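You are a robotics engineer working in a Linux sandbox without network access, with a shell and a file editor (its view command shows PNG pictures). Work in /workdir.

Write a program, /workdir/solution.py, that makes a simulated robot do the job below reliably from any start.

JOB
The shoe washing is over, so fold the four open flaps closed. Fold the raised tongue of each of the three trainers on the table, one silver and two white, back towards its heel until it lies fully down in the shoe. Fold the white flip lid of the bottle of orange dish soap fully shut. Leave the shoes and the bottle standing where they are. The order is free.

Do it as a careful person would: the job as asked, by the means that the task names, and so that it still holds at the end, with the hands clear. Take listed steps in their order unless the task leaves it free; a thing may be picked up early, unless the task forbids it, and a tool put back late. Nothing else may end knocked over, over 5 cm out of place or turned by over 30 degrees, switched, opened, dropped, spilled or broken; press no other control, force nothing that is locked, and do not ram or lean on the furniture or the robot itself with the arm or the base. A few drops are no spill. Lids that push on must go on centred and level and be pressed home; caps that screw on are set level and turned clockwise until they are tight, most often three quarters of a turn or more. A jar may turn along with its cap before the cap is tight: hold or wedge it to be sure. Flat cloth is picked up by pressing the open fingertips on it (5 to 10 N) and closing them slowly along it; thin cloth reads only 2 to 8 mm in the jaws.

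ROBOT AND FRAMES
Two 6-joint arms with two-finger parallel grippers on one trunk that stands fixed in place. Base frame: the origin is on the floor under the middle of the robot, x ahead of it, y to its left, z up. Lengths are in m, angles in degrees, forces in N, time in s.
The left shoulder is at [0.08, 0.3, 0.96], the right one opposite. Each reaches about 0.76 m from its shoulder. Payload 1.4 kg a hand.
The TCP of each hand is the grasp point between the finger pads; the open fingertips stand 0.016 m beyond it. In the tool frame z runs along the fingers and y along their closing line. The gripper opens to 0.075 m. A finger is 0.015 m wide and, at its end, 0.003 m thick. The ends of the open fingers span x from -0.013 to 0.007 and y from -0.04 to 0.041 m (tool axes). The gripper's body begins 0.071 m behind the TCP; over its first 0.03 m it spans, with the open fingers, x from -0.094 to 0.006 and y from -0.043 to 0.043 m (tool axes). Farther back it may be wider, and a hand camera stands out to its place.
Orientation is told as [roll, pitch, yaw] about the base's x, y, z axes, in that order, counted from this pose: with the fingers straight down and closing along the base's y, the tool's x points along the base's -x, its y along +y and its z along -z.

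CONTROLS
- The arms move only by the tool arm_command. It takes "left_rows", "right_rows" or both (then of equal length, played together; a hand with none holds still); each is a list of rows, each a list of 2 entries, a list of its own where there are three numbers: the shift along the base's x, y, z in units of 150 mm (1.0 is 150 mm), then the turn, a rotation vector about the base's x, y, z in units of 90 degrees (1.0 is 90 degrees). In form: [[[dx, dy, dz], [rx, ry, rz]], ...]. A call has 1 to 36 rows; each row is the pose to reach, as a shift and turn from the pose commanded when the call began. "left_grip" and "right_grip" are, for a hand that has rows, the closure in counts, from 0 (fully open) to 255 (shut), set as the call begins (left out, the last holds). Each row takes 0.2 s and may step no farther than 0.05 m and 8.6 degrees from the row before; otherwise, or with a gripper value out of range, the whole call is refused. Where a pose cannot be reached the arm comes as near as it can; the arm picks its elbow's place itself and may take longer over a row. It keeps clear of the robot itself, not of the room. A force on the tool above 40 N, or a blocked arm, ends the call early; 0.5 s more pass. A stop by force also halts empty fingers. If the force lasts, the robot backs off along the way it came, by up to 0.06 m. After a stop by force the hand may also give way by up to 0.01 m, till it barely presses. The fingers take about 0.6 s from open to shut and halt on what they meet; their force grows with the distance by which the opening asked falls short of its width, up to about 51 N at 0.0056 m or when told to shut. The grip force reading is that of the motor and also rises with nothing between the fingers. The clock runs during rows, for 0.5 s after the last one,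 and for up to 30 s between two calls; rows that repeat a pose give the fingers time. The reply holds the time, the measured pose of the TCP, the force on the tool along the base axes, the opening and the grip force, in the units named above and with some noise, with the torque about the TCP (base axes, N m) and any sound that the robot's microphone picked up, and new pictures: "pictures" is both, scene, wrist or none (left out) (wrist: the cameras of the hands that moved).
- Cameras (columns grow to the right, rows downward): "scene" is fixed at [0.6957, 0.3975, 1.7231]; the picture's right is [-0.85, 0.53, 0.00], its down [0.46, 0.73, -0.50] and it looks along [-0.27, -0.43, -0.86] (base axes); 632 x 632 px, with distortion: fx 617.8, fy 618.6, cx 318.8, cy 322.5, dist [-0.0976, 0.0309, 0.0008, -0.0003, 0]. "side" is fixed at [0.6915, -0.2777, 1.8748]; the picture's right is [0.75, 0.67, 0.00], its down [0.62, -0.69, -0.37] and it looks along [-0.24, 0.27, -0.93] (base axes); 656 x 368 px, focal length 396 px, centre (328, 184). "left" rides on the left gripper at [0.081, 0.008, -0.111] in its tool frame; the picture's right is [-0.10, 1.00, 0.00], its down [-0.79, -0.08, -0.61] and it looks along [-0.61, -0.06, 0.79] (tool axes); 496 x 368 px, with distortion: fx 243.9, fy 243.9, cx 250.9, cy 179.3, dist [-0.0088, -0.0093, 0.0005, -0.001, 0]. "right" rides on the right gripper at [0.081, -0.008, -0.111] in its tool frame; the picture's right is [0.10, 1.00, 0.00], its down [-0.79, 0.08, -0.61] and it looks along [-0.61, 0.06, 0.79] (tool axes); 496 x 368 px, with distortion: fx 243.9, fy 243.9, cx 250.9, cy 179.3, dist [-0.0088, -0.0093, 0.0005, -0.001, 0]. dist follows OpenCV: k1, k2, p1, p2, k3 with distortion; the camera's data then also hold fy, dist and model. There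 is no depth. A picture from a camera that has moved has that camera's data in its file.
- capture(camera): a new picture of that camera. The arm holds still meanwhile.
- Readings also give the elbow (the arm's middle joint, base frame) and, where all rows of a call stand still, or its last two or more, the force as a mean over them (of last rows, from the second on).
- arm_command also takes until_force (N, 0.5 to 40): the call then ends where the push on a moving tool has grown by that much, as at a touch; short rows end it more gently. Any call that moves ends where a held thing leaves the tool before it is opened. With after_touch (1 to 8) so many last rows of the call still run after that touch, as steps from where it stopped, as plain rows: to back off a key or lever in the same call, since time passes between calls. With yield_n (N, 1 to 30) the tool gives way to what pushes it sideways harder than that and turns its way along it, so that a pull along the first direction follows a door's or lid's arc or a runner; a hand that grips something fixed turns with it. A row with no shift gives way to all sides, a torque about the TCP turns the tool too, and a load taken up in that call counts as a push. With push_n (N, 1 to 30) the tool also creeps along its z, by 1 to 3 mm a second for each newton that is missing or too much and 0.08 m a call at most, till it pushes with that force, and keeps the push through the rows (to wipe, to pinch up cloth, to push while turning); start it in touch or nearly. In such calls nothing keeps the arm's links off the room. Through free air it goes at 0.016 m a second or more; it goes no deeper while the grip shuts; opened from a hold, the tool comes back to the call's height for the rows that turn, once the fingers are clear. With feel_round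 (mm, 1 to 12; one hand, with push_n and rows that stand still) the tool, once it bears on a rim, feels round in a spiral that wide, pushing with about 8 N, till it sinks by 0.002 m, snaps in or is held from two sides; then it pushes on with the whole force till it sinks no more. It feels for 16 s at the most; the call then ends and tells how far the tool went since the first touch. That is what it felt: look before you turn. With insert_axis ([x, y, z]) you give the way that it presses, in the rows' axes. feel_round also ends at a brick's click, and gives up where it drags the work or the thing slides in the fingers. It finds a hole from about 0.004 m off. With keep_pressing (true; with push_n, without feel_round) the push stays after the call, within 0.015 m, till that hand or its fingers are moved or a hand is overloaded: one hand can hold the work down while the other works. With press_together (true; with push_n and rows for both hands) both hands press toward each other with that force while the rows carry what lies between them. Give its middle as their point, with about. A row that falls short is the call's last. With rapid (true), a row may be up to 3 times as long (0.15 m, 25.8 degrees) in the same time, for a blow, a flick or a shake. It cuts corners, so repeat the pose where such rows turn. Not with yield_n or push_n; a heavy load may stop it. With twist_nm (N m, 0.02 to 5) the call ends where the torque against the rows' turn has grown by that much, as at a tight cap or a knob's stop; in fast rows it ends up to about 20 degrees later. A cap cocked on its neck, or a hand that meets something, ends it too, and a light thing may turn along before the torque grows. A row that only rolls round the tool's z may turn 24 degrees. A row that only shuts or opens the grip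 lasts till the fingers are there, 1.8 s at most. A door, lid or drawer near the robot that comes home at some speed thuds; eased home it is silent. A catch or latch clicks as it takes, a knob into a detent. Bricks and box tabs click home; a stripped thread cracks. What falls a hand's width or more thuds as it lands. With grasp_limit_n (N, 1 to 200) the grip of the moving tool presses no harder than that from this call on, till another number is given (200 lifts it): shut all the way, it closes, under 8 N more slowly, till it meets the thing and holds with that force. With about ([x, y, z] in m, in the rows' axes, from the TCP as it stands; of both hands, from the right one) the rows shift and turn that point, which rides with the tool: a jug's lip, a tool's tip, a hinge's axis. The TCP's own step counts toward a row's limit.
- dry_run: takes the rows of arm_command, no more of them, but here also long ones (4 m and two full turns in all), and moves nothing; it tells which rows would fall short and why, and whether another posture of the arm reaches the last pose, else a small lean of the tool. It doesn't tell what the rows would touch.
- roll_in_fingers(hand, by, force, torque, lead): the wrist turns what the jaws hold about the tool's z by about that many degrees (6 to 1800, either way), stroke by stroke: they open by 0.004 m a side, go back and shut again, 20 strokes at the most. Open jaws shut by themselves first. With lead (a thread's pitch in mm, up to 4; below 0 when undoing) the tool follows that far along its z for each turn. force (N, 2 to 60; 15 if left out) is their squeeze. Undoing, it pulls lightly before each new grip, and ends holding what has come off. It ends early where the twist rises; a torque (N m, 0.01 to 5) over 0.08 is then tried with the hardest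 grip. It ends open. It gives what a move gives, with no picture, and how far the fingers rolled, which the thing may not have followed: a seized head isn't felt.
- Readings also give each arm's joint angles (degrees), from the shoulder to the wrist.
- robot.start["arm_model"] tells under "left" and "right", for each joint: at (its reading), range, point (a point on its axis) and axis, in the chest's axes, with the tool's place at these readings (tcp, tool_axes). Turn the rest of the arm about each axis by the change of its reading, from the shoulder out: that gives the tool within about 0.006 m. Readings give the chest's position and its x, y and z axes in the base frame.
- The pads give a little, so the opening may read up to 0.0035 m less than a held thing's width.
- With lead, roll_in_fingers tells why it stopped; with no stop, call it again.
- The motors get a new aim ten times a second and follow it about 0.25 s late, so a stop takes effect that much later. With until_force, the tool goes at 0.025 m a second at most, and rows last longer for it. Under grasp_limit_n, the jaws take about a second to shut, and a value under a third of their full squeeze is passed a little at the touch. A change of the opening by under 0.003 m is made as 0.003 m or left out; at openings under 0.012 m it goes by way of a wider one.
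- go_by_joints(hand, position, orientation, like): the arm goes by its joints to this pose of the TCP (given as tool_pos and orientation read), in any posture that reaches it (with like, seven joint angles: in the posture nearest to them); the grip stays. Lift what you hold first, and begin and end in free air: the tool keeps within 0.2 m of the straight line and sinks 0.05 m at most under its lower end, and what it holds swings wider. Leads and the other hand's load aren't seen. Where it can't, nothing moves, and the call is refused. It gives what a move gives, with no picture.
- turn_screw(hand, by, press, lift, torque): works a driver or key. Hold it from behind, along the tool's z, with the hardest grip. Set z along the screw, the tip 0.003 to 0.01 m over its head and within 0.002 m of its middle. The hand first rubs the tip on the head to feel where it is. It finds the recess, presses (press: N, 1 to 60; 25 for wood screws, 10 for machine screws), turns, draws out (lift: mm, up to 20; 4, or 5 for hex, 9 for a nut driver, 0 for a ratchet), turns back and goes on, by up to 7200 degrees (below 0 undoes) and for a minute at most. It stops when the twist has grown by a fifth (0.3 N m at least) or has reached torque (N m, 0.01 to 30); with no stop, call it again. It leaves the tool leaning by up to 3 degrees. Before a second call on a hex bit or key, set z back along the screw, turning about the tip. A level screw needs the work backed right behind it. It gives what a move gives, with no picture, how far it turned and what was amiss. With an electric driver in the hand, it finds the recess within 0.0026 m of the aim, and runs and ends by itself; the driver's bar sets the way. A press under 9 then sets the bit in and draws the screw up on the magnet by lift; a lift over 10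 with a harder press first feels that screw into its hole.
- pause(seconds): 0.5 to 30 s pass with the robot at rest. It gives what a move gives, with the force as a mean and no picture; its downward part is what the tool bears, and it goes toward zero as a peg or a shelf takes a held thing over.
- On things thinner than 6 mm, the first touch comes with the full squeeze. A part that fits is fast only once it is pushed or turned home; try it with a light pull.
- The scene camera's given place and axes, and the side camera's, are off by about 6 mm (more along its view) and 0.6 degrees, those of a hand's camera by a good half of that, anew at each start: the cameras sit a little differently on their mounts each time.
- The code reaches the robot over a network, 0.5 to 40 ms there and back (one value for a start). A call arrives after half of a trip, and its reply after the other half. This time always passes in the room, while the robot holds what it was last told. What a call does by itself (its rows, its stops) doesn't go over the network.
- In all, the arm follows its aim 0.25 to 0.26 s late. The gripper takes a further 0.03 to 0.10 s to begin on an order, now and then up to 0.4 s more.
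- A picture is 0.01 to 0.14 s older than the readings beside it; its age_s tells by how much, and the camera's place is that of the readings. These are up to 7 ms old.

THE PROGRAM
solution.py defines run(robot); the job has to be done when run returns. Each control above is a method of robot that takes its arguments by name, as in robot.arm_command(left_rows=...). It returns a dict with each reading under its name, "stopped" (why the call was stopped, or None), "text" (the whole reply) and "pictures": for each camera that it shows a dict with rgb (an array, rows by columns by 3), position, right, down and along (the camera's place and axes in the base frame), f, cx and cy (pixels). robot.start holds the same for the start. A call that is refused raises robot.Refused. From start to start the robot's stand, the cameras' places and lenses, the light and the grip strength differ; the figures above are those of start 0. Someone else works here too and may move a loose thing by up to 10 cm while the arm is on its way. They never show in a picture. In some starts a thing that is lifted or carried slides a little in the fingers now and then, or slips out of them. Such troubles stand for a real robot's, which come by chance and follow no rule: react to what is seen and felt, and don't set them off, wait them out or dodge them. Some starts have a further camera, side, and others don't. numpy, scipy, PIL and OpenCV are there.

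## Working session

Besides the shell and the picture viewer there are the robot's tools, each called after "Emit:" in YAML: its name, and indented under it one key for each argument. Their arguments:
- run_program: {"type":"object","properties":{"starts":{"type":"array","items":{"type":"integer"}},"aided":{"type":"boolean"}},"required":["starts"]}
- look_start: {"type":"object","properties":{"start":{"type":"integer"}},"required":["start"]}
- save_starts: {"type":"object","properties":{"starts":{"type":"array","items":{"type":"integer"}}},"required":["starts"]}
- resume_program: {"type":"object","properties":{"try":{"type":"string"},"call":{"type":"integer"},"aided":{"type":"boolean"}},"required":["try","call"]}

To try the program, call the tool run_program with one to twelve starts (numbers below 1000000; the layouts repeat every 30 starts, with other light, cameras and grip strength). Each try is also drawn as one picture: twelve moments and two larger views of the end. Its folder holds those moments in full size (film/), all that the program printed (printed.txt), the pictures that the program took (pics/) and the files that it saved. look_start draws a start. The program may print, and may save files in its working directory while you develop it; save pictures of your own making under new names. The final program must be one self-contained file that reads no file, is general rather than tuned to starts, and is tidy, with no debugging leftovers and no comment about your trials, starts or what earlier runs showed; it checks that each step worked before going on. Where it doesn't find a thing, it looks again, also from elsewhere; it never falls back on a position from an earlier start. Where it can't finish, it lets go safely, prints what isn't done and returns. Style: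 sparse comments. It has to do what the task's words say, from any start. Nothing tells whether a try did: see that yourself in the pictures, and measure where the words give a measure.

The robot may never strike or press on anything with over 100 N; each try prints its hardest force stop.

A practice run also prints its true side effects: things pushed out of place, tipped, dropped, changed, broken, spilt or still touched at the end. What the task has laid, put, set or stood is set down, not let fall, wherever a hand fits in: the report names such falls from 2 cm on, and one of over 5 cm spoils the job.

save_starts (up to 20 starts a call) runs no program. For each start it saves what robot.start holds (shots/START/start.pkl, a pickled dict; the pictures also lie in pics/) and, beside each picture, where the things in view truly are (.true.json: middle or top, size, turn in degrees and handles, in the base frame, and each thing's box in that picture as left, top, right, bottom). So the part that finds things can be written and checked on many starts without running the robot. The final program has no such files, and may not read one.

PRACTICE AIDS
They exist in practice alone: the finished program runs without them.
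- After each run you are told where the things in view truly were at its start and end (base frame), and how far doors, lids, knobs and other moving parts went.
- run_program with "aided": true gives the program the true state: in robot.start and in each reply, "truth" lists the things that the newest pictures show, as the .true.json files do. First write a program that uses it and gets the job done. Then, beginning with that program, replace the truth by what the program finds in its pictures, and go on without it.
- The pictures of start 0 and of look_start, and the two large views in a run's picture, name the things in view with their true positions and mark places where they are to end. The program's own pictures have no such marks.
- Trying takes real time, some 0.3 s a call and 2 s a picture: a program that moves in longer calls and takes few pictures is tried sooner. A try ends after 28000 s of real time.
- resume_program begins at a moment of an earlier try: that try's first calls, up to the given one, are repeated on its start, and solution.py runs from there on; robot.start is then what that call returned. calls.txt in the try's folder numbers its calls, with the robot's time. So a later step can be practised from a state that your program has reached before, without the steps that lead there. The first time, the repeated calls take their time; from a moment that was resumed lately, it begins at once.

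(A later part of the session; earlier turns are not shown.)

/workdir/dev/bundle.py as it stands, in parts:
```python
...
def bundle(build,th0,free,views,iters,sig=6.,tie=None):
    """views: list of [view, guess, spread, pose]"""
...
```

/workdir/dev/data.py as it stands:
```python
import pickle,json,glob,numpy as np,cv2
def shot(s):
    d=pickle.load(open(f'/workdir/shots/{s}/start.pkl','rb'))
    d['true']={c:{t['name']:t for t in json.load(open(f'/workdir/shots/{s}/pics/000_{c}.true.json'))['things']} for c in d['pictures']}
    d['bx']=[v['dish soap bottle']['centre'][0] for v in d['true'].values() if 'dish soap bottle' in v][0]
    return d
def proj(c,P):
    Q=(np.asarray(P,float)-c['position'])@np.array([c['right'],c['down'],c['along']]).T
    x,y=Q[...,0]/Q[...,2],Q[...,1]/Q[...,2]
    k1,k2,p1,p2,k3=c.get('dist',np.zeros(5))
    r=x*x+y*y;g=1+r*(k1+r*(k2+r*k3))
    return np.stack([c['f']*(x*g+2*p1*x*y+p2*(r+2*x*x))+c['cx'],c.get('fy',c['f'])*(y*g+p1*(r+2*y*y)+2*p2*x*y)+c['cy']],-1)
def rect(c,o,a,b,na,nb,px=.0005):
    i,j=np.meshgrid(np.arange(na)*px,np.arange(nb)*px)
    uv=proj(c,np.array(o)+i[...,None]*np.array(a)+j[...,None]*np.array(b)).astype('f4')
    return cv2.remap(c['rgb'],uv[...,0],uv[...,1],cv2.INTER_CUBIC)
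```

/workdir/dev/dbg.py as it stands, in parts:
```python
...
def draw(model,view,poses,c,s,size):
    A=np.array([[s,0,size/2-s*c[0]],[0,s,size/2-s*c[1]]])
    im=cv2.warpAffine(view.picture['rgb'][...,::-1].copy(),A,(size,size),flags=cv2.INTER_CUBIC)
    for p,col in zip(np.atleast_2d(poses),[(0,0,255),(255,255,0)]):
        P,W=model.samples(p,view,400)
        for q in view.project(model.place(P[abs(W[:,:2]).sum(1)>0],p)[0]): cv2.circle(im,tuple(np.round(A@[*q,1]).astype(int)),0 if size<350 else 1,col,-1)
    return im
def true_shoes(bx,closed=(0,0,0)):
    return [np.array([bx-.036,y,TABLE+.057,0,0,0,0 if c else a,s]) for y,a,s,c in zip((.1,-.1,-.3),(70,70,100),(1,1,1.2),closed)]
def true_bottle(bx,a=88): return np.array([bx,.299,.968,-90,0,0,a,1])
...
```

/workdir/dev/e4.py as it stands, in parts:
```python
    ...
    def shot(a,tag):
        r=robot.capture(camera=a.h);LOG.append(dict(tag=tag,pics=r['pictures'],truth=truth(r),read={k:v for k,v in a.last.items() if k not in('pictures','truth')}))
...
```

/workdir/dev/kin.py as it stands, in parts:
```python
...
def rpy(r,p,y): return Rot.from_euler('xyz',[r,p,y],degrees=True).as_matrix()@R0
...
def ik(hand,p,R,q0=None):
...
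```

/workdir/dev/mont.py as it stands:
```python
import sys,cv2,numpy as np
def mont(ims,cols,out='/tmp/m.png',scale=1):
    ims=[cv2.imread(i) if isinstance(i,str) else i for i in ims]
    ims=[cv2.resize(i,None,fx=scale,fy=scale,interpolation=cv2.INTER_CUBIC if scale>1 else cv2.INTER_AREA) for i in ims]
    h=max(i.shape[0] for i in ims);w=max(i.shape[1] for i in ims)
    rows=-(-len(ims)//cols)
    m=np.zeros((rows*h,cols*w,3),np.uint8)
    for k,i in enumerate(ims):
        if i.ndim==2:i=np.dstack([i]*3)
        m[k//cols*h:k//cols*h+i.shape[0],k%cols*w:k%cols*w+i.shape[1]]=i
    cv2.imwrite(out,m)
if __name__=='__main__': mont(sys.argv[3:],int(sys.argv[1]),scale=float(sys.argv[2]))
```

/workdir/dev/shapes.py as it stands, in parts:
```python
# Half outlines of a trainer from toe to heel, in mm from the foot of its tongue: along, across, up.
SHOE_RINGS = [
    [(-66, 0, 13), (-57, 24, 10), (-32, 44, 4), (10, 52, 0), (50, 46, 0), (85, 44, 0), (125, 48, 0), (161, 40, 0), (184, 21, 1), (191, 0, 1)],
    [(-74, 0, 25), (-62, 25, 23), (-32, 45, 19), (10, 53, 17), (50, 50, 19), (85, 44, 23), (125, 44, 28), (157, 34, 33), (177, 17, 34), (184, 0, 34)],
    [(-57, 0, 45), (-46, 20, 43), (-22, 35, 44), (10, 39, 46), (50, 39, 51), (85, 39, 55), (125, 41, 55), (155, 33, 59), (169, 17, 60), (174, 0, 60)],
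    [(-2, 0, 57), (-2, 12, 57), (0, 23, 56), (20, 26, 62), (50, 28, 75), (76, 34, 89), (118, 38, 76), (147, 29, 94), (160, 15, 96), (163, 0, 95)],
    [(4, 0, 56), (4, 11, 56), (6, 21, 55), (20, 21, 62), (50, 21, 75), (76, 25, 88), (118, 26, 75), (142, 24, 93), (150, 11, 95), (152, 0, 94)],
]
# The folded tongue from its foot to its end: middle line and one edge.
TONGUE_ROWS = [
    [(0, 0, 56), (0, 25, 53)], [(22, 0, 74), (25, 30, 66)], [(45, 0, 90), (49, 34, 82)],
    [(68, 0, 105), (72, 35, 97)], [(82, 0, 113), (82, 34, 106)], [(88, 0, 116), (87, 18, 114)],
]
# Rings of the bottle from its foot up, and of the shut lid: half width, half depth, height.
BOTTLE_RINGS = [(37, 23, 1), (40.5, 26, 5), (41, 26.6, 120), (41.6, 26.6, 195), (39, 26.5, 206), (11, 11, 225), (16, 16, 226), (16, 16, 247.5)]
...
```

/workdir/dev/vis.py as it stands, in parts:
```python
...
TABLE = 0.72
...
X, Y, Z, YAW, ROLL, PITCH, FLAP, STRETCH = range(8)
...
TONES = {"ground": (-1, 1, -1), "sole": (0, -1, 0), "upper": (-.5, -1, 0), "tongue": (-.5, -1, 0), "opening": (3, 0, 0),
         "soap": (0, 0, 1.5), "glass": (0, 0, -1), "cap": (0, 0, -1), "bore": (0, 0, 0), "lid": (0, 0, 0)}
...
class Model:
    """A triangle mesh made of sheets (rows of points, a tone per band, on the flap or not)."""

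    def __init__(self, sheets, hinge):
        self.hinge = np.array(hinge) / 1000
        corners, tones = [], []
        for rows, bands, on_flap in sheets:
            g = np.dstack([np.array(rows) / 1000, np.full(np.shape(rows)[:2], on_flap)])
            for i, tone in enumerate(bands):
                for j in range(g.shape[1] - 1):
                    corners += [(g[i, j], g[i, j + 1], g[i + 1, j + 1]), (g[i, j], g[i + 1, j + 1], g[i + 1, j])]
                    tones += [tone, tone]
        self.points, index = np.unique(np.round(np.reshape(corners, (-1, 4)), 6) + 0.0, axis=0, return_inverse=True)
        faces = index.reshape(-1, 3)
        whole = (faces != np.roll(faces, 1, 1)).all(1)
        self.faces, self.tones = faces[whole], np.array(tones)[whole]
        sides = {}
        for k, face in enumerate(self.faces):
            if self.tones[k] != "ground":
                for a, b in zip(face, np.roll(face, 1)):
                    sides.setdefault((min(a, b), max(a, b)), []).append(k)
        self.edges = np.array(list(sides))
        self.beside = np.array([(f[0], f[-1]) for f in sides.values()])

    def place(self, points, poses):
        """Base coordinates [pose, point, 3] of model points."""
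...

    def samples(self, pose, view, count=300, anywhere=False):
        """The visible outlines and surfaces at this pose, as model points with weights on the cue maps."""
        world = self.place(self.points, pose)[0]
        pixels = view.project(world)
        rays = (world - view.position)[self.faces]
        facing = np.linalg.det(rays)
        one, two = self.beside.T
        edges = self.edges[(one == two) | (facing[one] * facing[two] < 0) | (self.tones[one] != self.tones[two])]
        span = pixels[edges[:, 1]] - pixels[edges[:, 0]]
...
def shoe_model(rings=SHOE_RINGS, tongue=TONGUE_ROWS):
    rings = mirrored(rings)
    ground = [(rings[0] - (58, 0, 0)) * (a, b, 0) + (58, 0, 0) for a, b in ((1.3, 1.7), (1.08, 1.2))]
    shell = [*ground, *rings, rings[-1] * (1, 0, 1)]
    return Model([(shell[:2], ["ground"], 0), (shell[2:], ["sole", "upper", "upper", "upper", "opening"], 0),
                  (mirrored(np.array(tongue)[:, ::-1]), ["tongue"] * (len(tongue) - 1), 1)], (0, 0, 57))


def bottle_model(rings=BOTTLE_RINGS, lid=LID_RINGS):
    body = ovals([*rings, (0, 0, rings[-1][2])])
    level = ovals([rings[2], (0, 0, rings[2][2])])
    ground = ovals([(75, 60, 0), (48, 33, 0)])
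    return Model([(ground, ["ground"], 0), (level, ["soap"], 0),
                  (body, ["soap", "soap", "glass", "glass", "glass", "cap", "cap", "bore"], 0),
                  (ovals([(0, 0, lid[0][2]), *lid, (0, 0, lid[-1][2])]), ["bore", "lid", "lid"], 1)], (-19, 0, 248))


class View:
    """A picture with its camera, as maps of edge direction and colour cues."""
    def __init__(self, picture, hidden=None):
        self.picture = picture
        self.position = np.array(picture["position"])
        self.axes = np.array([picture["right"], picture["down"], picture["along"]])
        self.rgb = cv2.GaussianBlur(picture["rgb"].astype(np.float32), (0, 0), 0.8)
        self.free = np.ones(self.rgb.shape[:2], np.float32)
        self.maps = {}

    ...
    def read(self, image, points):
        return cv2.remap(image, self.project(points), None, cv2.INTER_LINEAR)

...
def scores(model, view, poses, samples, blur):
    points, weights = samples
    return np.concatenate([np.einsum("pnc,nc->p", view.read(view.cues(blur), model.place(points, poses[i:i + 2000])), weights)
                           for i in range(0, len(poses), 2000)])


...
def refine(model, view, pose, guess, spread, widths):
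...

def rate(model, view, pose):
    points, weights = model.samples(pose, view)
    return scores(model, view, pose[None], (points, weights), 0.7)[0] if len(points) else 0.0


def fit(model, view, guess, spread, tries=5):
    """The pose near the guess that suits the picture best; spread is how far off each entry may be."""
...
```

View /tmp/m.png

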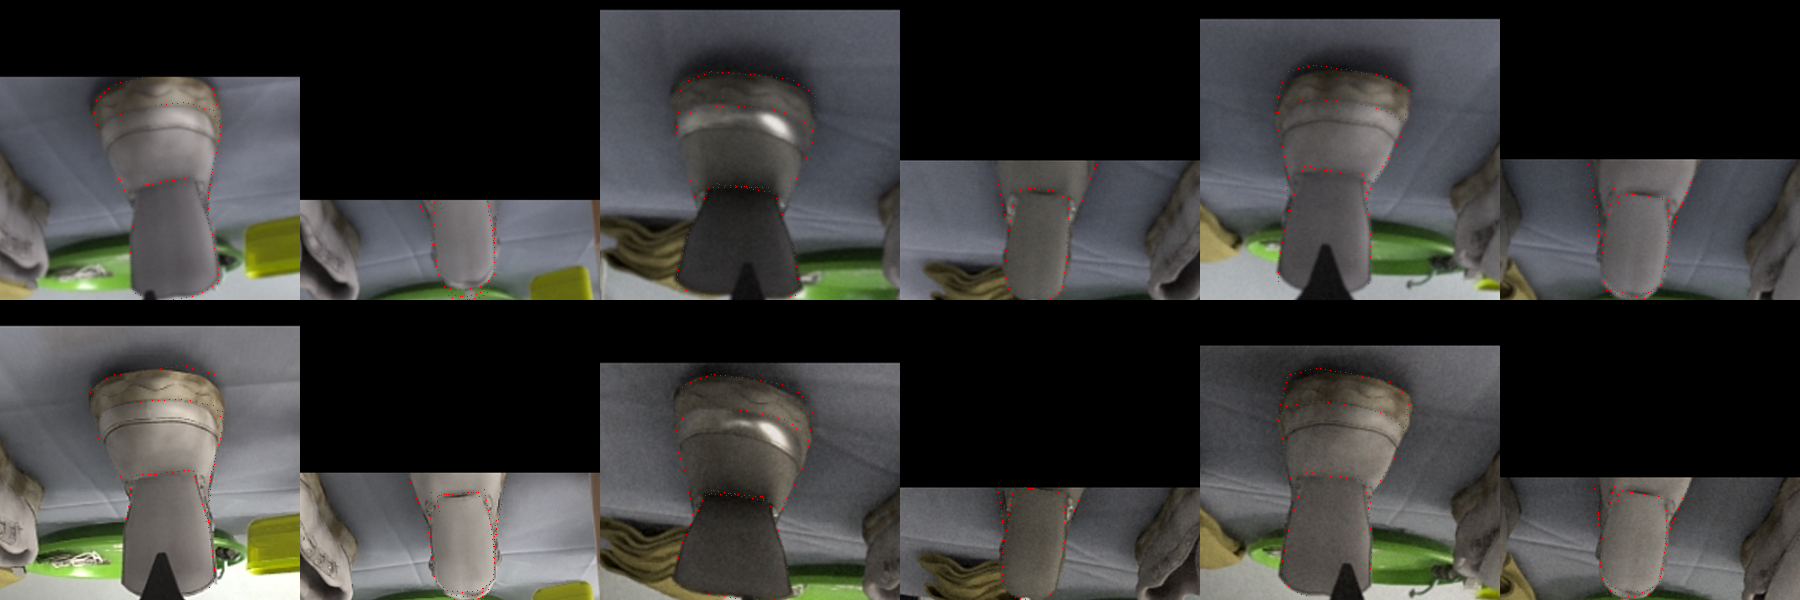

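```bash
cd /workdir/dev; python3 - <<'E'
s=open('shapes.py').read()
a=s.index('SHOE_RINGS');b=s.index('# Rings of the bottle')
s=s[:a]+'''SHOE_RINGS = [
    [(-68, 0, 14), (-62, 24, 11), (-37, 45, 5), (10, 52, 0), (50, 46, 0), (85, 43, 0), (125, 48, 0), (161, 40, 0), (184, 21, 1), (191, 0, 1)],
    [(-70, 0, 35), (-62, 23, 33), (-35, 44, 26), (10, 53, 19), (50, 49, 19), (85, 44, 23), (125, 44, 28), (157, 34, 33), (177, 17, 34), (184, 0, 34)],
    [(-57, 0, 46), (-48, 20, 45), (-24, 35, 45), (10, 39, 46), (50, 39, 51), (85, 39, 55), (125, 41, 55), (155, 32, 59), (169, 17, 60), (174, 0, 60)],
    [(-2, 0, 57), (-2, 12, 57), (-1, 23, 56), (20, 26, 61), (50, 28, 75), (76, 34, 89), (118, 38, 75), (147, 29, 94), (160, 15, 96), (163, 0, 95)],
    [(4, 0, 56), (4, 11, 56), (5, 21, 55), (20, 21, 61), (50, 21, 75), (76, 25, 88), (118, 26, 74), (142, 24, 93), (150, 11, 95), (152, 0, 94)],
]
# The folded tongue from its foot to its end: middle line and one edge.
TONGUE_ROWS = [
    [(0, 0, 56), (0, 25, 53)], [(22, 0, 74), (25, 30, 66)], [(45, 0, 90), (49, 35, 82)],
    [(68, 0, 105), (72, 35, 97)], [(82, 0, 113), (81, 34, 106)], [(88, 0, 116), (87, 18, 115)],
]
'''+s[b:]
open('shapes.py','w').write(s)
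s=open('vis.py').read()
s=s.replace("def __init__(self, sheets, hinge):\n        self.hinge = np.array(hinge) / 1000\n","def __init__(self, sheets, hinge, yaws, stretches):\n        self.hinge, self.yaws, self.stretches = np.array(hinge) / 1000, yaws, stretches\n")
s=s.replace("(0, 0, 57))","(0, 0, 57), range(-60, 61, 10), (1, 1.2))").replace("(-19, 0, 248))","(-19, 0, 248), range(-180, 180, 30), (1,))")
s=s.replace("""def rate(model, view, pose):
    points, weights = model.samples(pose, view)
    return scores(model, view, pose[None], (points, weights), 0.7)[0] if len(points) else 0.0""","""def rate(model, view, pose, blur=0.7):
    points, weights = model.samples(pose, view)
    return scores(model, view, pose[None], (points, weights), blur)[0] if len(points) else 0.0""")
s+='''

def fit_with_flap(model, view, guess, spread, tries=3):
    """As fit, for a flap that may stand at any angle."""
    spread = np.array(spread, float)
    pose, value = fit(model, view, guess, spread, tries)
    swung = max((np.r_[pose[:FLAP], angle, stretch] for angle in range(0, 121, 8) for stretch in model.stretches),
                key=lambda p: rate(model, view, p, 1.5))
    guess = np.r_[guess[:FLAP], swung[FLAP:]]
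    if abs(swung[FLAP] - pose[FLAP]) > 15:
        swung = fit(model, view, guess, spread, tries)[0]
    swung = refine(model, view, swung, guess, spread, (2, 1.2))
    return max((pose, value), (swung, rate(model, view, swung)), key=lambda found: found[1])


def search(model, view, count):
    """The likeliest places for the model on the table, best first."""
    cell = np.mgrid[-0.09:0.1:0.012, -0.09:0.1:0.012].reshape(2, -1).T
    poses, values = [], []
    for x, y in np.mgrid[0.38:0.8:0.19, -0.475:0.5:0.19].reshape(2, -1).T:
        for yaw in model.yaws:
            middle = np.array([x, y, TABLE + model.hinge[2], yaw, 0, 0, 80, 1])
            blur = float(np.clip(np.round(0.005 * view.picture["f"] / np.linalg.norm(middle[:3] - view.position)), 2, 4))
            poses.append(middle + np.pad(cell, ((0, 0), (0, 6))))
            values.append(scores(model, view, poses[-1], model.samples(middle, view, 120, anywhere=True), blur))
    poses, values = np.vstack(poses), np.concatenate(values)
    found = []
    for _ in range(count):
        found.append(poses[np.argmax(values)])
        values[np.linalg.norm(model.centre(poses) - model.centre(found[-1]), axis=1) < 0.07] = -np.inf
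    return found
'''
s=s.replace("    def samples(self","""    def centre(self, poses):
        return self.place(np.array([[*(self.points[:, :3].min(0) + self.points[:, :3].max(0)) / 2, 0]]), poses)[:, 0]

    def samples(self""")
open('vis.py','w').write(s)
E
cat > t3.py <<'E'
from dbg import *
import time,sys
cv2.setNumThreads(1)
S=shoe_model();B=bottle_model()
for s in range(int(sys.argv[1]),40,2):
    d=shot(s)
    for c in('scene','side'):
        t=time.time();v=View(d['pictures'][c]);o='%2d %-5s'%(s,c)
        for M,T,n,sp in((S,true_shoes(d['bx']),5,[.01,.01,.004,5,.6,.6,12,.04]),(B,[true_bottle(d['bx'])],2,[.01,.01,.004,15,.6,.6,6,0])):
            for g in search(M,v,n):
                q,sc=fit_with_flap(M,v,g,sp)
                e=[np.linalg.norm(M.centre(q)-M.centre(p)) for p in T];k=np.argmin(e)
                if e[k]<.04: o+=' %.2f(%2d %3d %3d)'%(sc,e[k]*1000,(q[3]-T[k][3]+180)%360-180,q[6]-T[k][6])
                else: o+=' x%.2f'%sc
            o+=' |'
        print(o,'%.0fs'%(time.time()-t),flush=True)
E
export OMP_NUM_THREADS=1 OPENBLAS_NUM_THREADS=1; python3 t3.py 0 > /tmp/a.txt & python3 t3.py 1 > /tmp/b.txt; wait; sort -n /tmp/a.txt /tmp/b.txt
```

```text
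 0 scene 1.08(12   1   0) 1.01(10   0   0) 0.98( 7   1   0) 0.72(27  -3  21) 0.71(14   6  22) | 0.81(11   1  -1) x0.32 | 8s
 0 side  1.11(10   0  -2) 1.29( 9   1  17) 1.05(11   2  -3) x0.65 x0.74 | 1.01( 8 -178  28) x0.40 | 8s
 1 scene 1.09( 9   0 -11) 1.13(10   0   2) 1.08(10   1 -11) x0.71 x0.78 | 1.01( 8 -174 -81) x0.35 | 9s
 1 side  1.10( 9  -1   0) 1.15( 8   2   0) 0.96(11   0   1) x0.61 x0.59 | 0.83(11 176 -81) x0.30 | 8s
 2 scene 1.10( 3   0   1) 1.02( 2  -1   0) 0.95( 2  -1  -6) 0.71(37   1   4) x0.74 | 0.82( 4   0  -3) x0.37 | 8s
 2 side  1.13( 8   0   0) 1.22( 7   2  13) 1.08( 6   0  -1) 0.92(23   2  25) x0.48 | 0.83( 3 179 -24) x0.34 | 7s
 3 scene 0.83(10   1  -1) 0.69(15   0   2) 0.68(17   0   1) x0.62 x0.40 | 0.76(21 -177  -8) x0.29 | 8s
 3 side  1.11(12   1   1) 1.10(12   0  -3) 1.05(12   0   1) 0.58(36  -5   3) x0.51 | 0.82(13   3  -4) x0.52 | 7s
 4 scene 1.05( 7   0  -1) 1.13( 8   0 -13) 0.94( 7   0  -5) x0.57 x0.78 | 0.99( 9   1   0) x0.37 | 8s
 4 side  1.19( 3   1  -2) 1.11( 3   0   0) 0.93( 1   0 -12) 0.81(22   0  16) 0.80(34   3  31) | 0.83( 4   0   6) x0.37 | 7s
 5 scene 1.02( 4   0   2) 0.97( 5  -1   0) 0.90( 6   0   4) 0.63(37   8  11) x0.44 | 0.96( 3   0  -2) x0.29 | 8s
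 5 side  1.15( 8   0 -32) 1.08( 6  -2  -2) 1.00( 5   2   0) x0.48 x0.83 | 0.92(10 167  22) x0.34 | 8s
 6 scene 0.86(10   0   0) 1.06(11   1  -2) 0.75(11   0   0) x0.69 x0.62 | 0.93(14 -170   9) x0.59 | 8s
 6 side  1.11( 9  -1   0) 1.23(10   0  15) 1.01( 9   1   0) x0.60 x0.52 | 0.98( 5 -175  25) x0.38 | 8s
 7 scene 1.06(16   0   0) 0.95(18  -1   0) 0.84(19  -2  -3) 0.64(26   1  27) x0.46 | 0.85(11  -1  -2) x0.41 | 8s
 7 side  1.09( 6   0  -8) 1.13( 5   2  38) 0.92(10   1  12) x0.66 1.05(19   0  -1) | x0.35 x0.34 | 9s
 8 scene 1.02( 5   0   4) 0.92( 6   0   1) 0.91( 6   0   0) x0.59 x0.52 | 0.93( 5   1   0) x0.35 | 9s
 8 side  1.08( 4   0   1) 1.00( 4   1   0) 1.16( 3   1  19) x0.62 x0.41 | 0.93( 6 -173 -22) x0.41 | 8s
 9 scene 0.91(16  -1   0) 0.88(18  -1  -3) 0.93(20  -1   1) x0.36 x0.45 | 0.81(18   1  -1) x0.33 | 8s
 9 side  1.07( 4   0   0) 1.07( 5   3   0) 1.11( 2   0   1) x0.68 x0.56 | 0.75( 3  -6 -20) x0.32 | 8s
10 scene 1.13( 8   0   1) 1.12( 8   0 -11) 1.06( 8   0   0) x0.74 x0.71 | 0.97( 9 -174 -80) x0.30 | 8s
10 side  1.09( 3  -1   1) 1.14( 1   2   9) 0.95( 5   0   8) 0.77(33  -1   8) x0.61 | x0.40 x0.31 | 8s
11 scene 1.09( 8   0 -13) 0.95(12   1  -1) 1.05( 9   0   0) x0.77 x0.73 | 0.92(14 -170  31) x0.40 | 8s
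11 side  1.11( 2   2 -15) 0.99( 3   0  -1) 1.02( 5   0  -3) x0.74 x0.55 | 0.66( 3   0 -89) x0.38 | 8s
12 scene 1.03( 5   0  -1) 0.98( 9   1   0) 1.06( 7   0   2) x0.75 x0.65 | 1.03(10 -173 -89) x0.38 | 8s
12 side  1.09(10   1   1) 1.12( 9   0   1) 1.17(10   2  17) x0.64 0.71(31   8 -15) | 0.87( 8   6 -75) x0.34 | 8s
13 scene 0.80(27   0  -2) 0.78(24   0   0) 0.75(26   0   0) x0.51 x0.42 | 0.95(22   0  -5) x0.37 | 8s
13 side  1.17( 7   0   1) 1.14( 6   2   0) 0.93( 7   0   0) x0.60 x0.47 | 0.86( 8 175  -9) x0.32 | 8s
14 scene 0.95( 9   0   1) 1.05(12   0 -14) 0.87(10   0   0) x0.82 x0.67 | 1.00(12 -170 -85) 0.61(39 -111  -2) | 8s
14 side  1.25( 4   1  15) 1.10( 6  -1   1) 1.08( 6   1   0) 1.09( 6  -1   3) x0.61 | 1.01( 4 -179  18) x0.61 | 8s
15 scene 0.97(12   1 -19) 0.79(15   0   0) 0.76(22  -1   2) x0.57 x0.47 | 0.90(29   0  -5) x0.55 | 8s
15 side  1.13( 6   1   8) 1.10( 5   2   0) 1.12( 7   0  22) x0.61 x0.44 | 0.85( 5  -5 -18) x0.31 | 9s
16 scene 0.87( 9   0  -1) 0.82(12   0   3) 0.98( 9   0   1) x0.53 0.68(29  -1 -37) | 1.01(10   1  -4) x0.29 | 9s
16 side  1.10(10   3  -1) 1.06( 8  -1  -2) 0.91( 8   0   0) x0.56 x0.63 | 0.40( 6 178 -81) x0.39 | 9s
17 scene 1.12(10   1   1) 0.97(11   0   0) 0.96(14   1   2) 0.72(35   7  -9) x0.63 | 0.83( 9 -178  -8) x0.36 | 8s
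17 side  1.19( 5   0  14) 1.11( 6  -2   0) 1.05( 6   1   0) x0.63 x0.58 | 0.99( 2 179  22) x0.61 | 8s
18 scene 0.85(24   1  -1) 0.91(21   8 -22) 0.75(31   2 -19) x0.58 x0.51 | 0.88(31 -177  26) 0.60(20 -174  -7) | 8s
18 side  1.13( 3   2   1) 1.14( 4   0  -2) 1.16( 1   0   0) x0.50 x0.62 | 0.87( 4   0  -2) x0.35 | 8s
19 scene 1.07( 6   0   1) 0.91( 7  -1   0) 0.91( 8   0   1) x0.71 x0.68 | 0.83( 7   3 -71) x0.39 | 8s
19 side  1.09( 7   2   0) 0.96( 6  -1   2) 0.98( 6   0   0) x0.61 x0.52 | 0.88( 7 178 -87) x0.40 | 8s
20 scene 1.03( 3   0   0) 1.06( 4   0  -5) 1.07( 3   0   0) x0.70 x0.70 | 0.92( 2   6 -85) x0.38 | 8s
20 side  1.13( 8   2  -2) 1.15( 9   0   0) 1.08( 6   1   0) x0.62 0.58(36  -8  26) | 0.88( 9 -175 -41) x0.49 | 8s
21 scene 1.08( 4   0   0) 0.95( 4   0   0) 0.90( 2  -1 -10) x0.53 x0.65 | 0.91( 1   0  -3) x0.28 | 9s
21 side  1.10( 4   0   0) 1.09( 6   2   8) 0.92( 5   0  10) x0.61 x0.60 | 0.80( 7  -6  -5) x0.38 | 8s
22 scene 1.06( 5   0  -3) 0.89( 4   0   0) 0.78( 4   1   0) x0.53 x0.48 | 0.88( 5   3   0) x0.33 | 8s
22 side  1.14(10   3   0) 1.15(11  -1   0) 1.14(12   0   0) x0.83 x0.65 | 0.76(12 169 -40) x0.31 | 8s
23 scene 0.69(11  -2   0) 0.63( 5  -1   1) 0.67(13   0   1) x0.38 x0.27 | x0.19 x0.38 | 8s
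23 side  1.08(12   2  -1) 1.01( 9  -1  17) 0.80(10   0   0) x0.64 x0.45 | 0.82( 7 175 -90) x0.32 | 9s
24 scene 1.12( 3   0   0) 1.03( 3   0   0) 1.09( 3   0   0) x0.74 0.81(37   0  14) | 0.99( 4 -172 -71) x0.36 | 8s
24 side  1.17(10   0   0) 1.14(10   1   0) 1.13( 8   1   2) x0.62 x0.46 | 0.83(10 178  -8) x0.39 | 8s
25 scene 1.04( 8   1   1) 0.95( 7  -1  -5) 0.93( 6   1   6) x0.55 x0.51 | 0.93( 9   0  -3) x0.30 | 8s
25 side  1.10( 2   0   1) 1.03( 0   0   0) 1.26( 1   1  18) x0.57 x0.53 | 1.02( 3 -172 -16) x0.44 | 8s
26 scene 1.04( 2   1  -8) 0.93( 0   0   1) 0.87( 3   0   2) x0.72 x0.51 | 0.95( 2 -168 -10) x0.60 | 9s
26 side  1.22( 6   0  15) 1.12( 6   0   1) 1.06( 8   1   0) x0.66 0.87(37   4 -14) | 0.95( 7 -171 -40) x0.38 | 8s
27 scene 1.14(14   0   3) 1.05(15   0   0) 0.95(16   0   3) x0.73 x0.53 | 0.93(14   0  -2) x0.33 | 9s
27 side  1.12( 7   0   1) 1.17( 5   0  18) 1.06( 9   1   0) 0.86(38   3 -16) x0.65 | 1.02( 7 -177  16) x0.55 | 9s
28 scene 0.74( 8   0   1) 0.79( 6   1  -2) 0.72( 7   0   1) x0.42 x0.52 | x0.38 0.55( 7 178  -8) | 8s
28 side  1.11( 8   0  -1) 1.07( 9   0  -1) 1.13( 7   2   1) x0.63 x0.50 | 0.87( 4 -177 -43) x0.36 | 8s
29 scene 0.91( 0   0   0) 0.90( 1  -2   0) 0.87( 4   1   1) x0.33 x0.49 | 0.89( 3   1  -4) x0.24 | 8s
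29 side  1.16( 5   0   0) 1.20( 5   1  22) 1.07( 7   1   0) x0.65 x0.50 | 0.93( 7   5 -88) x0.33 | 9s
30 scene 0.95( 5   0   1) 0.91( 5   1   0) 1.01( 4   0  -3) x0.56 x0.60 | 0.97( 8 -173 -89) x0.29 | 9s
30 side  1.10( 8   2   0) 1.10( 8   0   0) 1.04( 9  -1 -13) 0.71(31   8  14) x0.48 | 0.81( 7  -5  14) x0.43 | 8s
31 scene 0.95(12   0   1) 0.88(14   0   0) 0.85(12  -3 -14) x0.39 0.67(35   7 -16) | 0.91( 9   0   0) x0.24 | 9s
31 side  1.09( 2   1  -7) 1.08( 4  -1  26) 0.87(10   2  10) x0.65 x0.58 | 0.84( 8  -6 -34) x0.33 | 9s
32 scene 1.06( 5   0   1) 0.95(12   0   2) 0.97( 8   0   1) 0.85( 9   7  11) x0.52 | 0.76( 4 -179 -13) x0.33 | 9s
32 side  1.13( 9   0   1) 1.03( 8   1   1) 1.25( 8   0  22) x0.83 x0.90 | 0.98( 8 -170  -8) x0.39 | 8s
33 scene 0.80( 3   0   1) 0.76( 5  -1   2) 0.76( 1  -2 -10) x0.43 x0.30 | 0.80( 8   0  -4) x0.22 | 8s
33 side  1.12( 2   1   0) 1.11( 2   0   0) 1.16( 2   1  15) x0.51 x0.43 | 0.86( 4 -177 -34) x0.41 | 8s
34 scene 1.02(10   1   1) 0.95(13  -1  -1) 0.90(17   0  -1) 0.78(30   1 -16) x0.53 | 0.92( 8   7 -39) x0.33 | 8s
34 side  1.08( 5   1  36) 0.99( 1  -1   1) 0.83( 2   0   8) x0.64 x0.55 | x0.39 x0.35 | 8s
35 scene 0.78(17   0   0) 0.87(18   0   3) 0.85(17   0  -8) x0.68 x0.70 | 0.99(18 -173 -16) x0.41 | 8s
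35 side  0.95( 1   0  12) 0.95( 4   1   1) 1.02( 2   2  14) x0.62 x0.54 | 0.96( 4 179  -8) x0.63 | 8s
36 scene 1.16( 9   0 -10) 1.11(10   0   1) 1.02(11   0   1) x0.87 x0.77 | 0.96(14 -174  35) x0.34 | 8s
36 side  1.21(10   0  -1) 1.08(16  -1  -2) 0.98(11   1   0) x0.61 0.73(39  -4  30) | 0.90( 8 162  -9) x0.39 | 8s
37 scene 0.96( 7   0   1) 0.88( 9  -1   1) 0.81( 9  -3 -13) x0.28 x0.26 | 0.87( 6   0  -2) x0.25 | 8s
37 side  1.09(11   2  49) 0.98( 9   0   2) 1.01( 9   2   4) x0.52 x0.44 | x0.28 x0.29 | 8s
38 scene 1.13( 8   1  -7) 1.08( 9   0   0) 1.06(12   0  -5) x0.78 x0.74 | 0.90( 6   5 -29) x0.42 | 8s
38 side  1.07( 6   0   1) 1.04( 5   2   1) 0.93( 8   1   9) x0.62 x0.58 | 0.88( 6   0 -19) x0.50 | 8s
39 scene 0.96(17   0   3) 0.91(16   1   0) 0.92(16   0  -7) x0.60 x0.50 | 0.96(18   8 -45) x0.29 | 9s
39 side  1.16( 7   1   1) 1.06( 6   0  14) 1.05( 9   0  -4) x0.60 x0.50 | 0.88( 5 -177 -41) x0.45 | 8s
```

```bash
cd /workdir/dev; export OMP_NUM_THREADS=1; python3 - <<'E'
from kin import *
print(S['arm_model']['left']['range']);print(np.round(S['arm_model']['left']['point'],3).tolist(),S['arm_model']['left']['tcp'])
N=np.array([.004,0,.016])
for z,ths in((.85,(40,50,60,75)),(1.0,(20,28,36,50,60))):
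  for th in ths:
    o=''
    for y in (0,.1,.2,.3,.4):
        ok=[]
        for x in np.arange(.12,.84,.02):
            R=rpy(0,-th,0);q,e=ik('left',np.array([x,y,z])-R@N,R)
            if e<.002: ok.append(x)
        o+='  y%.1f %.2f-%.2f'%(y,min(ok),max(ok))+('*' if len(ok)<(max(ok)-min(ok))/.02 else ' ')
    print(z,th,o)
E
grep -h -i "short" /workdir/runs/009_start0/printed.txt | head -3
```

```text
[[-148.0, 173.0], [-88.0, 118.0], [0.0, 0.0], [2.0, 175.0], [-88.0, 88.0], [2.0, 178.0], [-118.0, 118.0]]
[[0.06, 0.3, -0.041], [0.08, 0.3, 0.0], [0.08, 0.3, 0.0], [0.198, 0.299, 0.236], [0.441, 0.298, 0.169], [0.48, 0.298, 0.095], [0.44, 0.298, 0.06]] [0.3942, 0.2993, -0.0704]
0.85 40   y0.0 0.12-0.62   y0.1 0.12-0.66   y0.2 0.12-0.70   y0.3 0.14-0.70   y0.4 0.12-0.70 
0.85 50   y0.0 0.12-0.66   y0.1 0.12-0.70   y0.2 0.14-0.74   y0.3 0.22-0.74   y0.4 0.14-0.74 
0.85 60   y0.0 0.12-0.70   y0.1 0.14-0.74   y0.2 0.18-0.78   y0.3 0.34-0.78   y0.4 0.18-0.78 
0.85 75   y0.0 0.18-0.74   y0.1 0.20-0.78   y0.2 0.22-0.82*  y0.3 0.40-0.82   y0.4 0.22-0.82*
1.0 20   y0.0 0.12-0.42   y0.1 0.12-0.48   y0.2 0.14-0.52   y0.3 0.14-0.54   y0.4 0.14-0.52 
1.0 28   y0.0 0.12-0.46   y0.1 0.12-0.54   y0.2 0.14-0.56   y0.3 0.12-0.58   y0.4 0.14-0.56 
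1.0 36   y0.0 0.12-0.52   y0.1 0.12-0.58   y0.2 0.16-0.62   y0.3 0.12-0.62   y0.4 0.16-0.62 
1.0 50   y0.0 0.12-0.60   y0.1 0.14-0.66   y0.2 0.18-0.68   y0.3 0.12-0.70   y0.4 0.18-0.68 
1.0 60   y0.0 0.16-0.64   y0.1 0.16-0.70   y0.2 0.20-0.74   y0.3 0.18-0.74   y0.4 0.20-0.74 
{'stopped': None, 'text': "left hand would fall short: row 1 (row 1: the arm can't take that pose from this posture; short by 0.18 m and 0.0 degrees; no clear posture reaches the last pose from here)", 'left hand would fall short': "row 1 (row 1: the arm can't take that pose from this posture; short by 0.18 m and 0.0 degrees; no clear posture reaches the last pose from here)", 'truth': [{'name': 'silver trainer tongue', 'centre': [0.522, -0.3, 0.831], 'handles': [[0.501, -0.3, 0.841]], 'moves': 'turns', 'axis': [0.0, -1.0, 0.0], 'pivot': [0.563, -0.3, 0.779], 'now': 100.1, 'shut_open': [0.0, 150.0]}, {'name': 'white left trainer tongue', 'centre': [0.554, -0.1, 0.832], 'handles': [[0.542, -0.1, 0.862]], 'moves': 'turns', 'axis': [0.0, -1.0, 0.0], 'pivot': [0.564, -0.1, 0.777], 'now': 70.0, 'shut_open': [0.0, 150.0]}, {'name': 'white right trainer tongue', 'centre': [0.554, 0.1, 0.832], 'handles': [[0.542, 0.1, 0.862]], 'moves': 'turns', 'axis': [0.0, -1.0, 0.0], 'pivot': [0.564, 0.1, 0.778], 'now': 70.0, 'shut_open': [0.0, 150.0]}, {'name': 'dish soap flip lid', 'centre': [0.6, 0.302, 0.987], 'handles': [[0.6, 0.304, 1.005]], 'moves': 'turns', 'axis': [-1.0, 0.0, 0.0], 'pivot': [0.6, 0.299, 0.968], 'now': 88.0, 'shut_open': [0.0, 150.0]}, {'name': 'dish soap bottle', 'centre': [0.6, 0.28, 0.843], 'size': [0.084, 0.054, 0.247], 'yaw': 90.0, 'tilt': 0, 'foot_top_z': [0.72, 0.967]}], 'pictures': {}}
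```

```bash
cd /workdir/dev; export OMP_NUM_THREADS=1; python3 - <<'E'
from dbg import *
from kin import rpy
out=[]
for s in range(0,16):
    d=shot(s);p=d['pictures']['left'];R=rpy(*d['left_orientation']);t=np.array(d['left_tool_pos'])
    if s<6: print(s,np.round(R.T@(p['position']-t),4),np.round(R.T@p['along'],3),round(p['f'],1),p['cx'],p['cy'],p['rgb'].shape,d['left_width'])
    im=[]
    for y in (.0385,-.0385):
        c=proj(p,t+R@[.005,y,.016]);k=5
        A=np.array([[k,0,100-k*c[0]],[0,k,70-k*c[1]]])
        i=cv2.warpAffine(p['rgb'][...,::-1].copy(),A,(200,200),flags=cv2.INTER_CUBIC);cv2.circle(i,(100,70),2,(0,0,255),-1);im.append(i)
    out.append(np.hstack(im[::-1]))
mont(out,4)
E
```

```text
0 [ 0.0806  0.009  -0.1098] [-0.609 -0.06   0.791] 243.9 250.9 179.3 (368, 496, 3) 0.075
1 [ 0.0806  0.0089 -0.1101] [-0.609 -0.058  0.791] 243.9 250.9 179.3 (368, 496, 3) 0.075
2 [ 0.0813  0.0088 -0.1099] [-0.609 -0.06   0.791] 243.9 250.9 179.3 (368, 496, 3) 0.075
3 [ 0.0795  0.0079 -0.1098] [-0.608 -0.06   0.791] 243.9 250.9 179.3 (368, 496, 3) 0.075
4 [ 0.0804  0.0091 -0.1096] [-0.609 -0.059  0.791] 243.9 250.9 179.3 (368, 496, 3) 0.0749
5 [ 0.0799  0.007  -0.1097] [-0.609 -0.059  0.791] 243.9 250.9 179.3 (368, 496, 3) 0.075
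```

View /tmp/m.png

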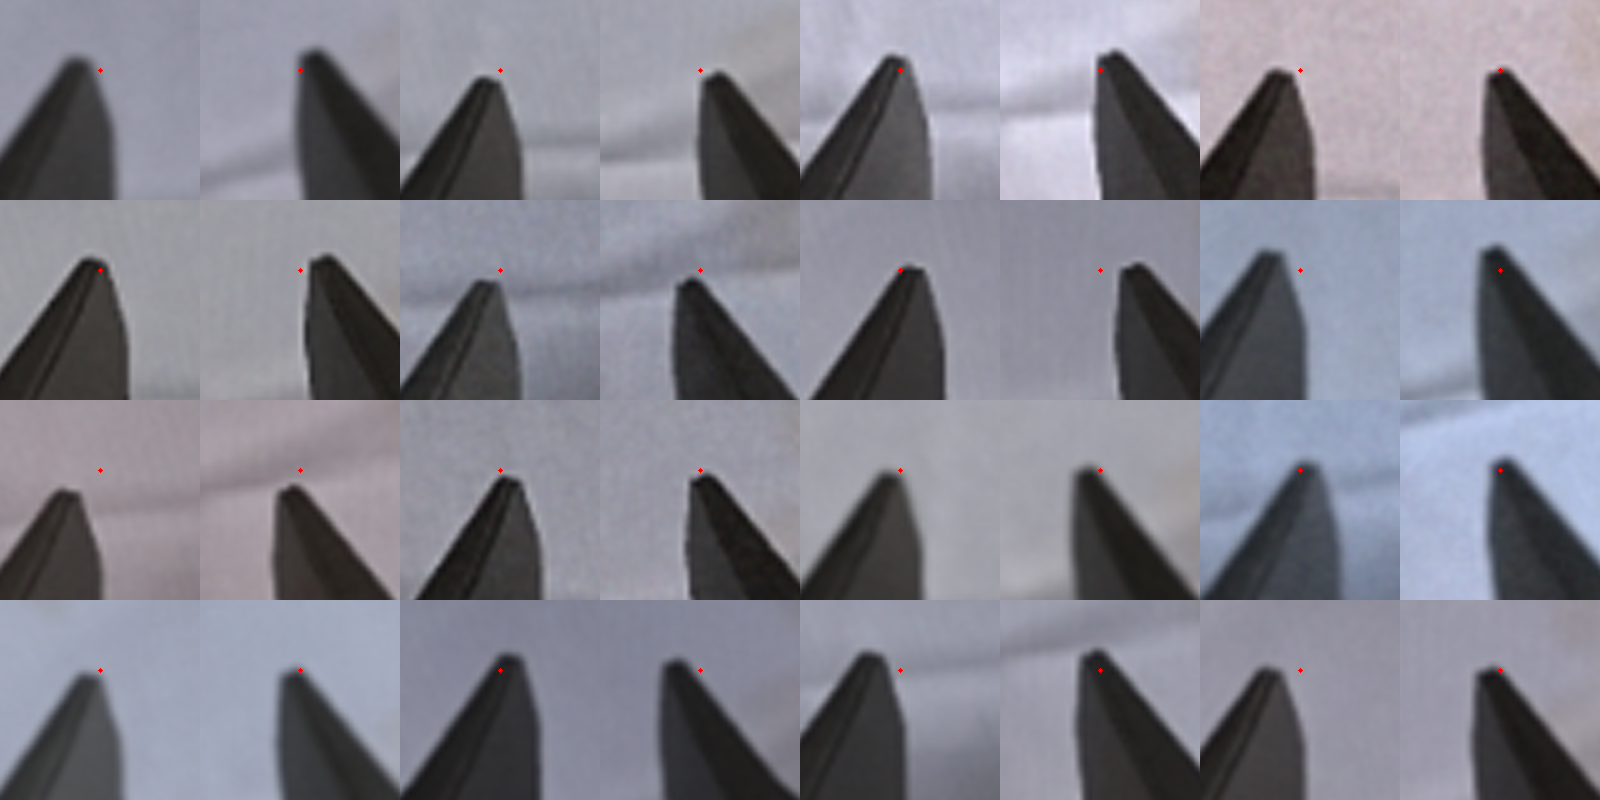

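```bash
cd /workdir/dev; export OMP_NUM_THREADS=1; python3 - <<'E'
from dbg import *
from kin import rpy
d=shot(9);p=d['pictures']['left'];R=rpy(*d['left_orientation']);t=np.array(d['left_tool_pos'])
im=cv2.resize(p['rgb'][130:330,60:440,::-1],None,fx=4,fy=4,interpolation=cv2.INTER_CUBIC)
im=(255*(im/255.)**.6).astype('u1')
for x in range(60,440,20): cv2.line(im,((x-60)*4+2,0),((x-60)*4+2,8),(0,0,255));cv2.putText(im,str(x),((x-60)*4-10,22),0,.45,(0,0,255))
for y in range(130,330,20): cv2.line(im,(0,(y-130)*4+2),(8,(y-130)*4+2),(0,0,255));cv2.putText(im,str(y),(10,(y-130)*4+6),0,.45,(0,0,255))
cv2.imwrite('/tmp/m.png',im)
E
```

```text
(no output)
```

View /tmp/m.png

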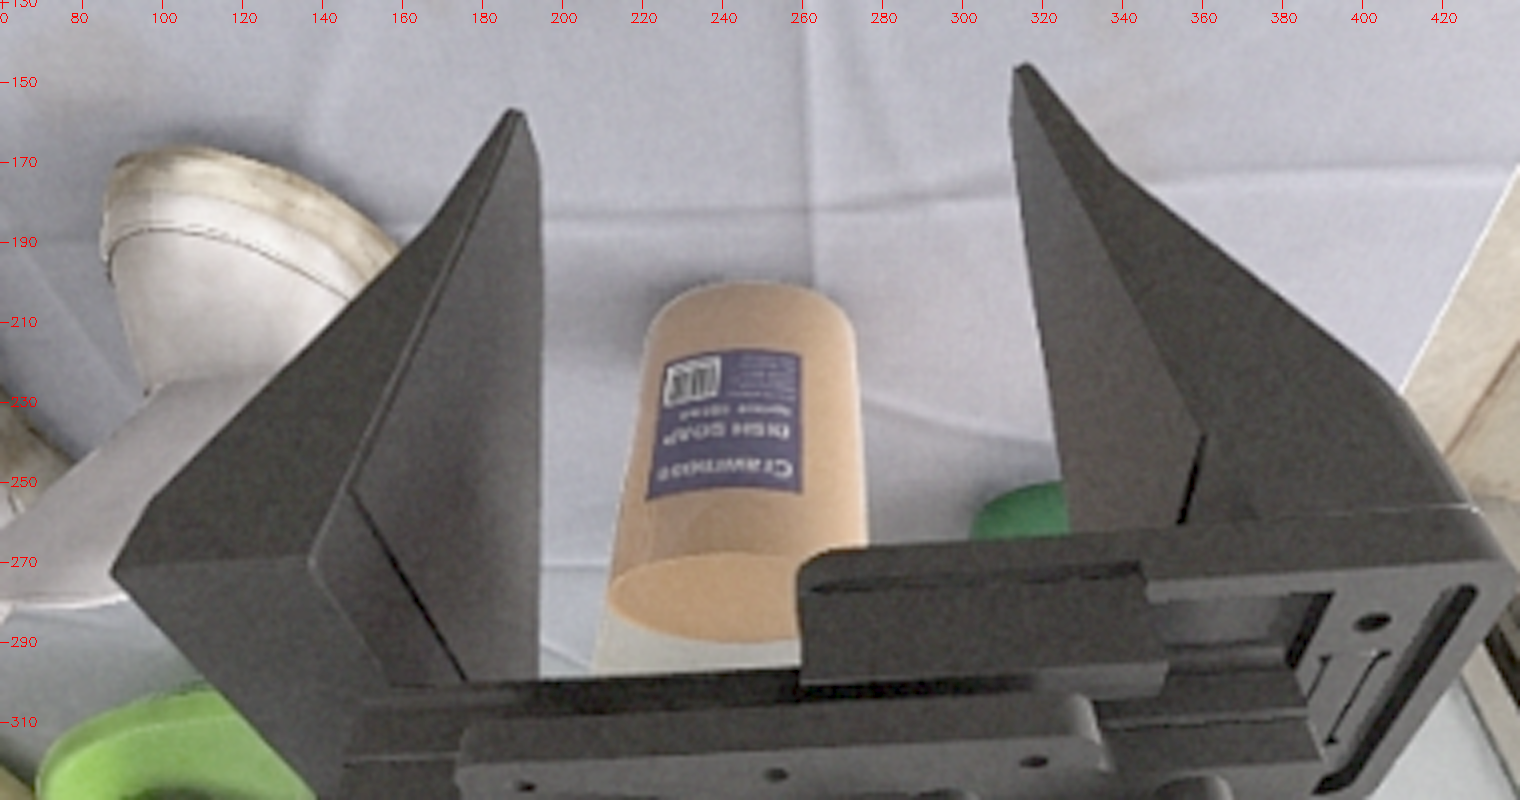

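```bash
cd /workdir/dev; export OMP_NUM_THREADS=1; cat > fg.py <<'E'
from bundle import *
from kin import rpy
import vis
vis.TONES['finger']=(1,0,0)
def tool_pic(d,h):
    p=dict(d['pictures'][h]);R=rpy(*d[h+'_orientation']);t=np.array(d[h+'_tool_pos'])
    p['position']=R.T@(p['position']-t)
    for k in('right','down','along'):p[k]=R.T@p[k]
    return p
p=tool_pic(shot(9),'left')
def bp(u,v,ax,val):
    r=p['right']*(u-p['cx'])/p['f']+p['down']*(v-p['cy'])/p['f']+p['along']
    return np.round((p['position']+r*(val-p['position'][ax])/r[ax])*1000,1)
if __name__=='__main__':
  for y,pts in((-.0375,[(190,157.5),(194,170),(195,250),(147,252)]),(.0375,[(312.5,147),(311.5,160),(325,250),(360,238)])): print([bp(*q,1,y).tolist() for q in pts])
  print([bp(*q,0,.005).tolist() for q in[(186,157),(168,186),(98,253),(317.5,146),(338,171),(410,229)]])
E
python3 fg.py
```

```text
[[2.1, -37.5, 18.0], [-7.8, -37.5, 18.5], [-39.7, -37.5, -19.7], [7.8, -37.5, -55.3]]
[[2.5, 37.5, 17.4], [-7.1, 37.5, 17.9], [-36.6, 37.5, -27.5], [11.7, 37.5, -58.0]]
[[5.0, -38.4, 14.2], [5.0, -42.1, -12.9], [5.0, -59.3, -52.2], [5.0, 39.5, 13.9], [5.0, 44.1, -11.6], [5.0, 59.3, -50.2]]
```

```bash
cd /workdir/dev; export OMP_NUM_THREADS=1; cat > fg2.py <<'E'
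from fg import *
th=np.array([[(3,40.3,16),(3,37.5,16.5),(-7.5,37.5,17)],[(3,44,-11),(4,37.5,-11),(-20,37.5,0)],[(3,52,-30),(5,37.5,-30),(-36,37.5,-22)]],float).reshape(-1,3)
def build(t):
    g=t.reshape(3,3,3);return Model([(g*(1,s,1),['finger']*2,0) for s in(1,-1)],(0,0,0),(),())
free=[(0,1),(0,2),(1,2),(2,0),(2,2),(3,1),(6,1),(5,0),(8,0)]
M=build(th);views=[];sp=np.array([.003,.003,.003,.3,.3,.3,0,0]);g=np.array([0,0,0,0,0,0,0,1.])
for s in range(40):
    d=shot(s)
    for h in('left','right'):
        p=tool_pic(d,h);v=View(p);v.colour_cues=lambda v=v:(np.zeros_like(v.free),)*3
        q,sc=fit(M,v,g,sp,2);views.append([v,g,sp,q])
th=bundle(build,th,free,views,[2,1.5,1.5,1.2,1.2,1.2,1,1],sig=2)
print();print(np.round(th,1).tolist())
M=build(th);Q=np.array([np.r_[q[:6]*[1000,1000,1000,1,1,1],sc] for q,sc in(fit(M,v[0],g,sp,2) for v in views)])
for k in(0,1):print(np.round(Q[k::2].mean(0),2),np.round(Q[k::2].std(0),2),np.round(Q[k::2].min(0),2),np.round(Q[k::2].max(0),2))
mont([draw(M,v[0],fit(M,v[0],g,sp,2)[0],np.array([250,175]),2,420)[130:330] for v in views[:12]],4)
E
python3 fg2.py
```

```text
2 0.611 3.63 | 1.5 0.603 1.32 | 1.5 0.606 0.76 | 1.2 0.594 0.47 | 1.2 0.593 0.41 | 1.2 0.593 0.38 | 1 0.582 0.25 | 1 0.582 0.23 | 
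[[3.0, 40.2, 12.5], [3.0, 37.5, 10.3], [-6.5, 37.5, 10.6], [3.0, 43.9, -11.0], [4.0, 37.5, -11.0], [-17.0, 37.5, 0.0], [3.0, 50.9, -30.0], [5.0, 37.5, -30.0], [-31.3, 37.5, -22.0]]
[ 2.66 -0.29  4.5  -0.01 -0.02  0.02  0.47] [2.87 2.15 3.39 0.07 0.09 0.03 0.04] [-3.63 -3.52 -2.17 -0.2  -0.21 -0.04  0.27] [ 8.06  5.25 13.75  0.15  0.19  0.07  0.51]
[ 2.89 -0.12  2.53 -0.03  0.06  0.    0.46] [3.28 2.05 2.97 0.07 0.09 0.03 0.04] [-2.77 -5.89 -5.   -0.19 -0.12 -0.06  0.24] [9.22 3.99 8.19 0.09 0.24 0.05 0.51]
```

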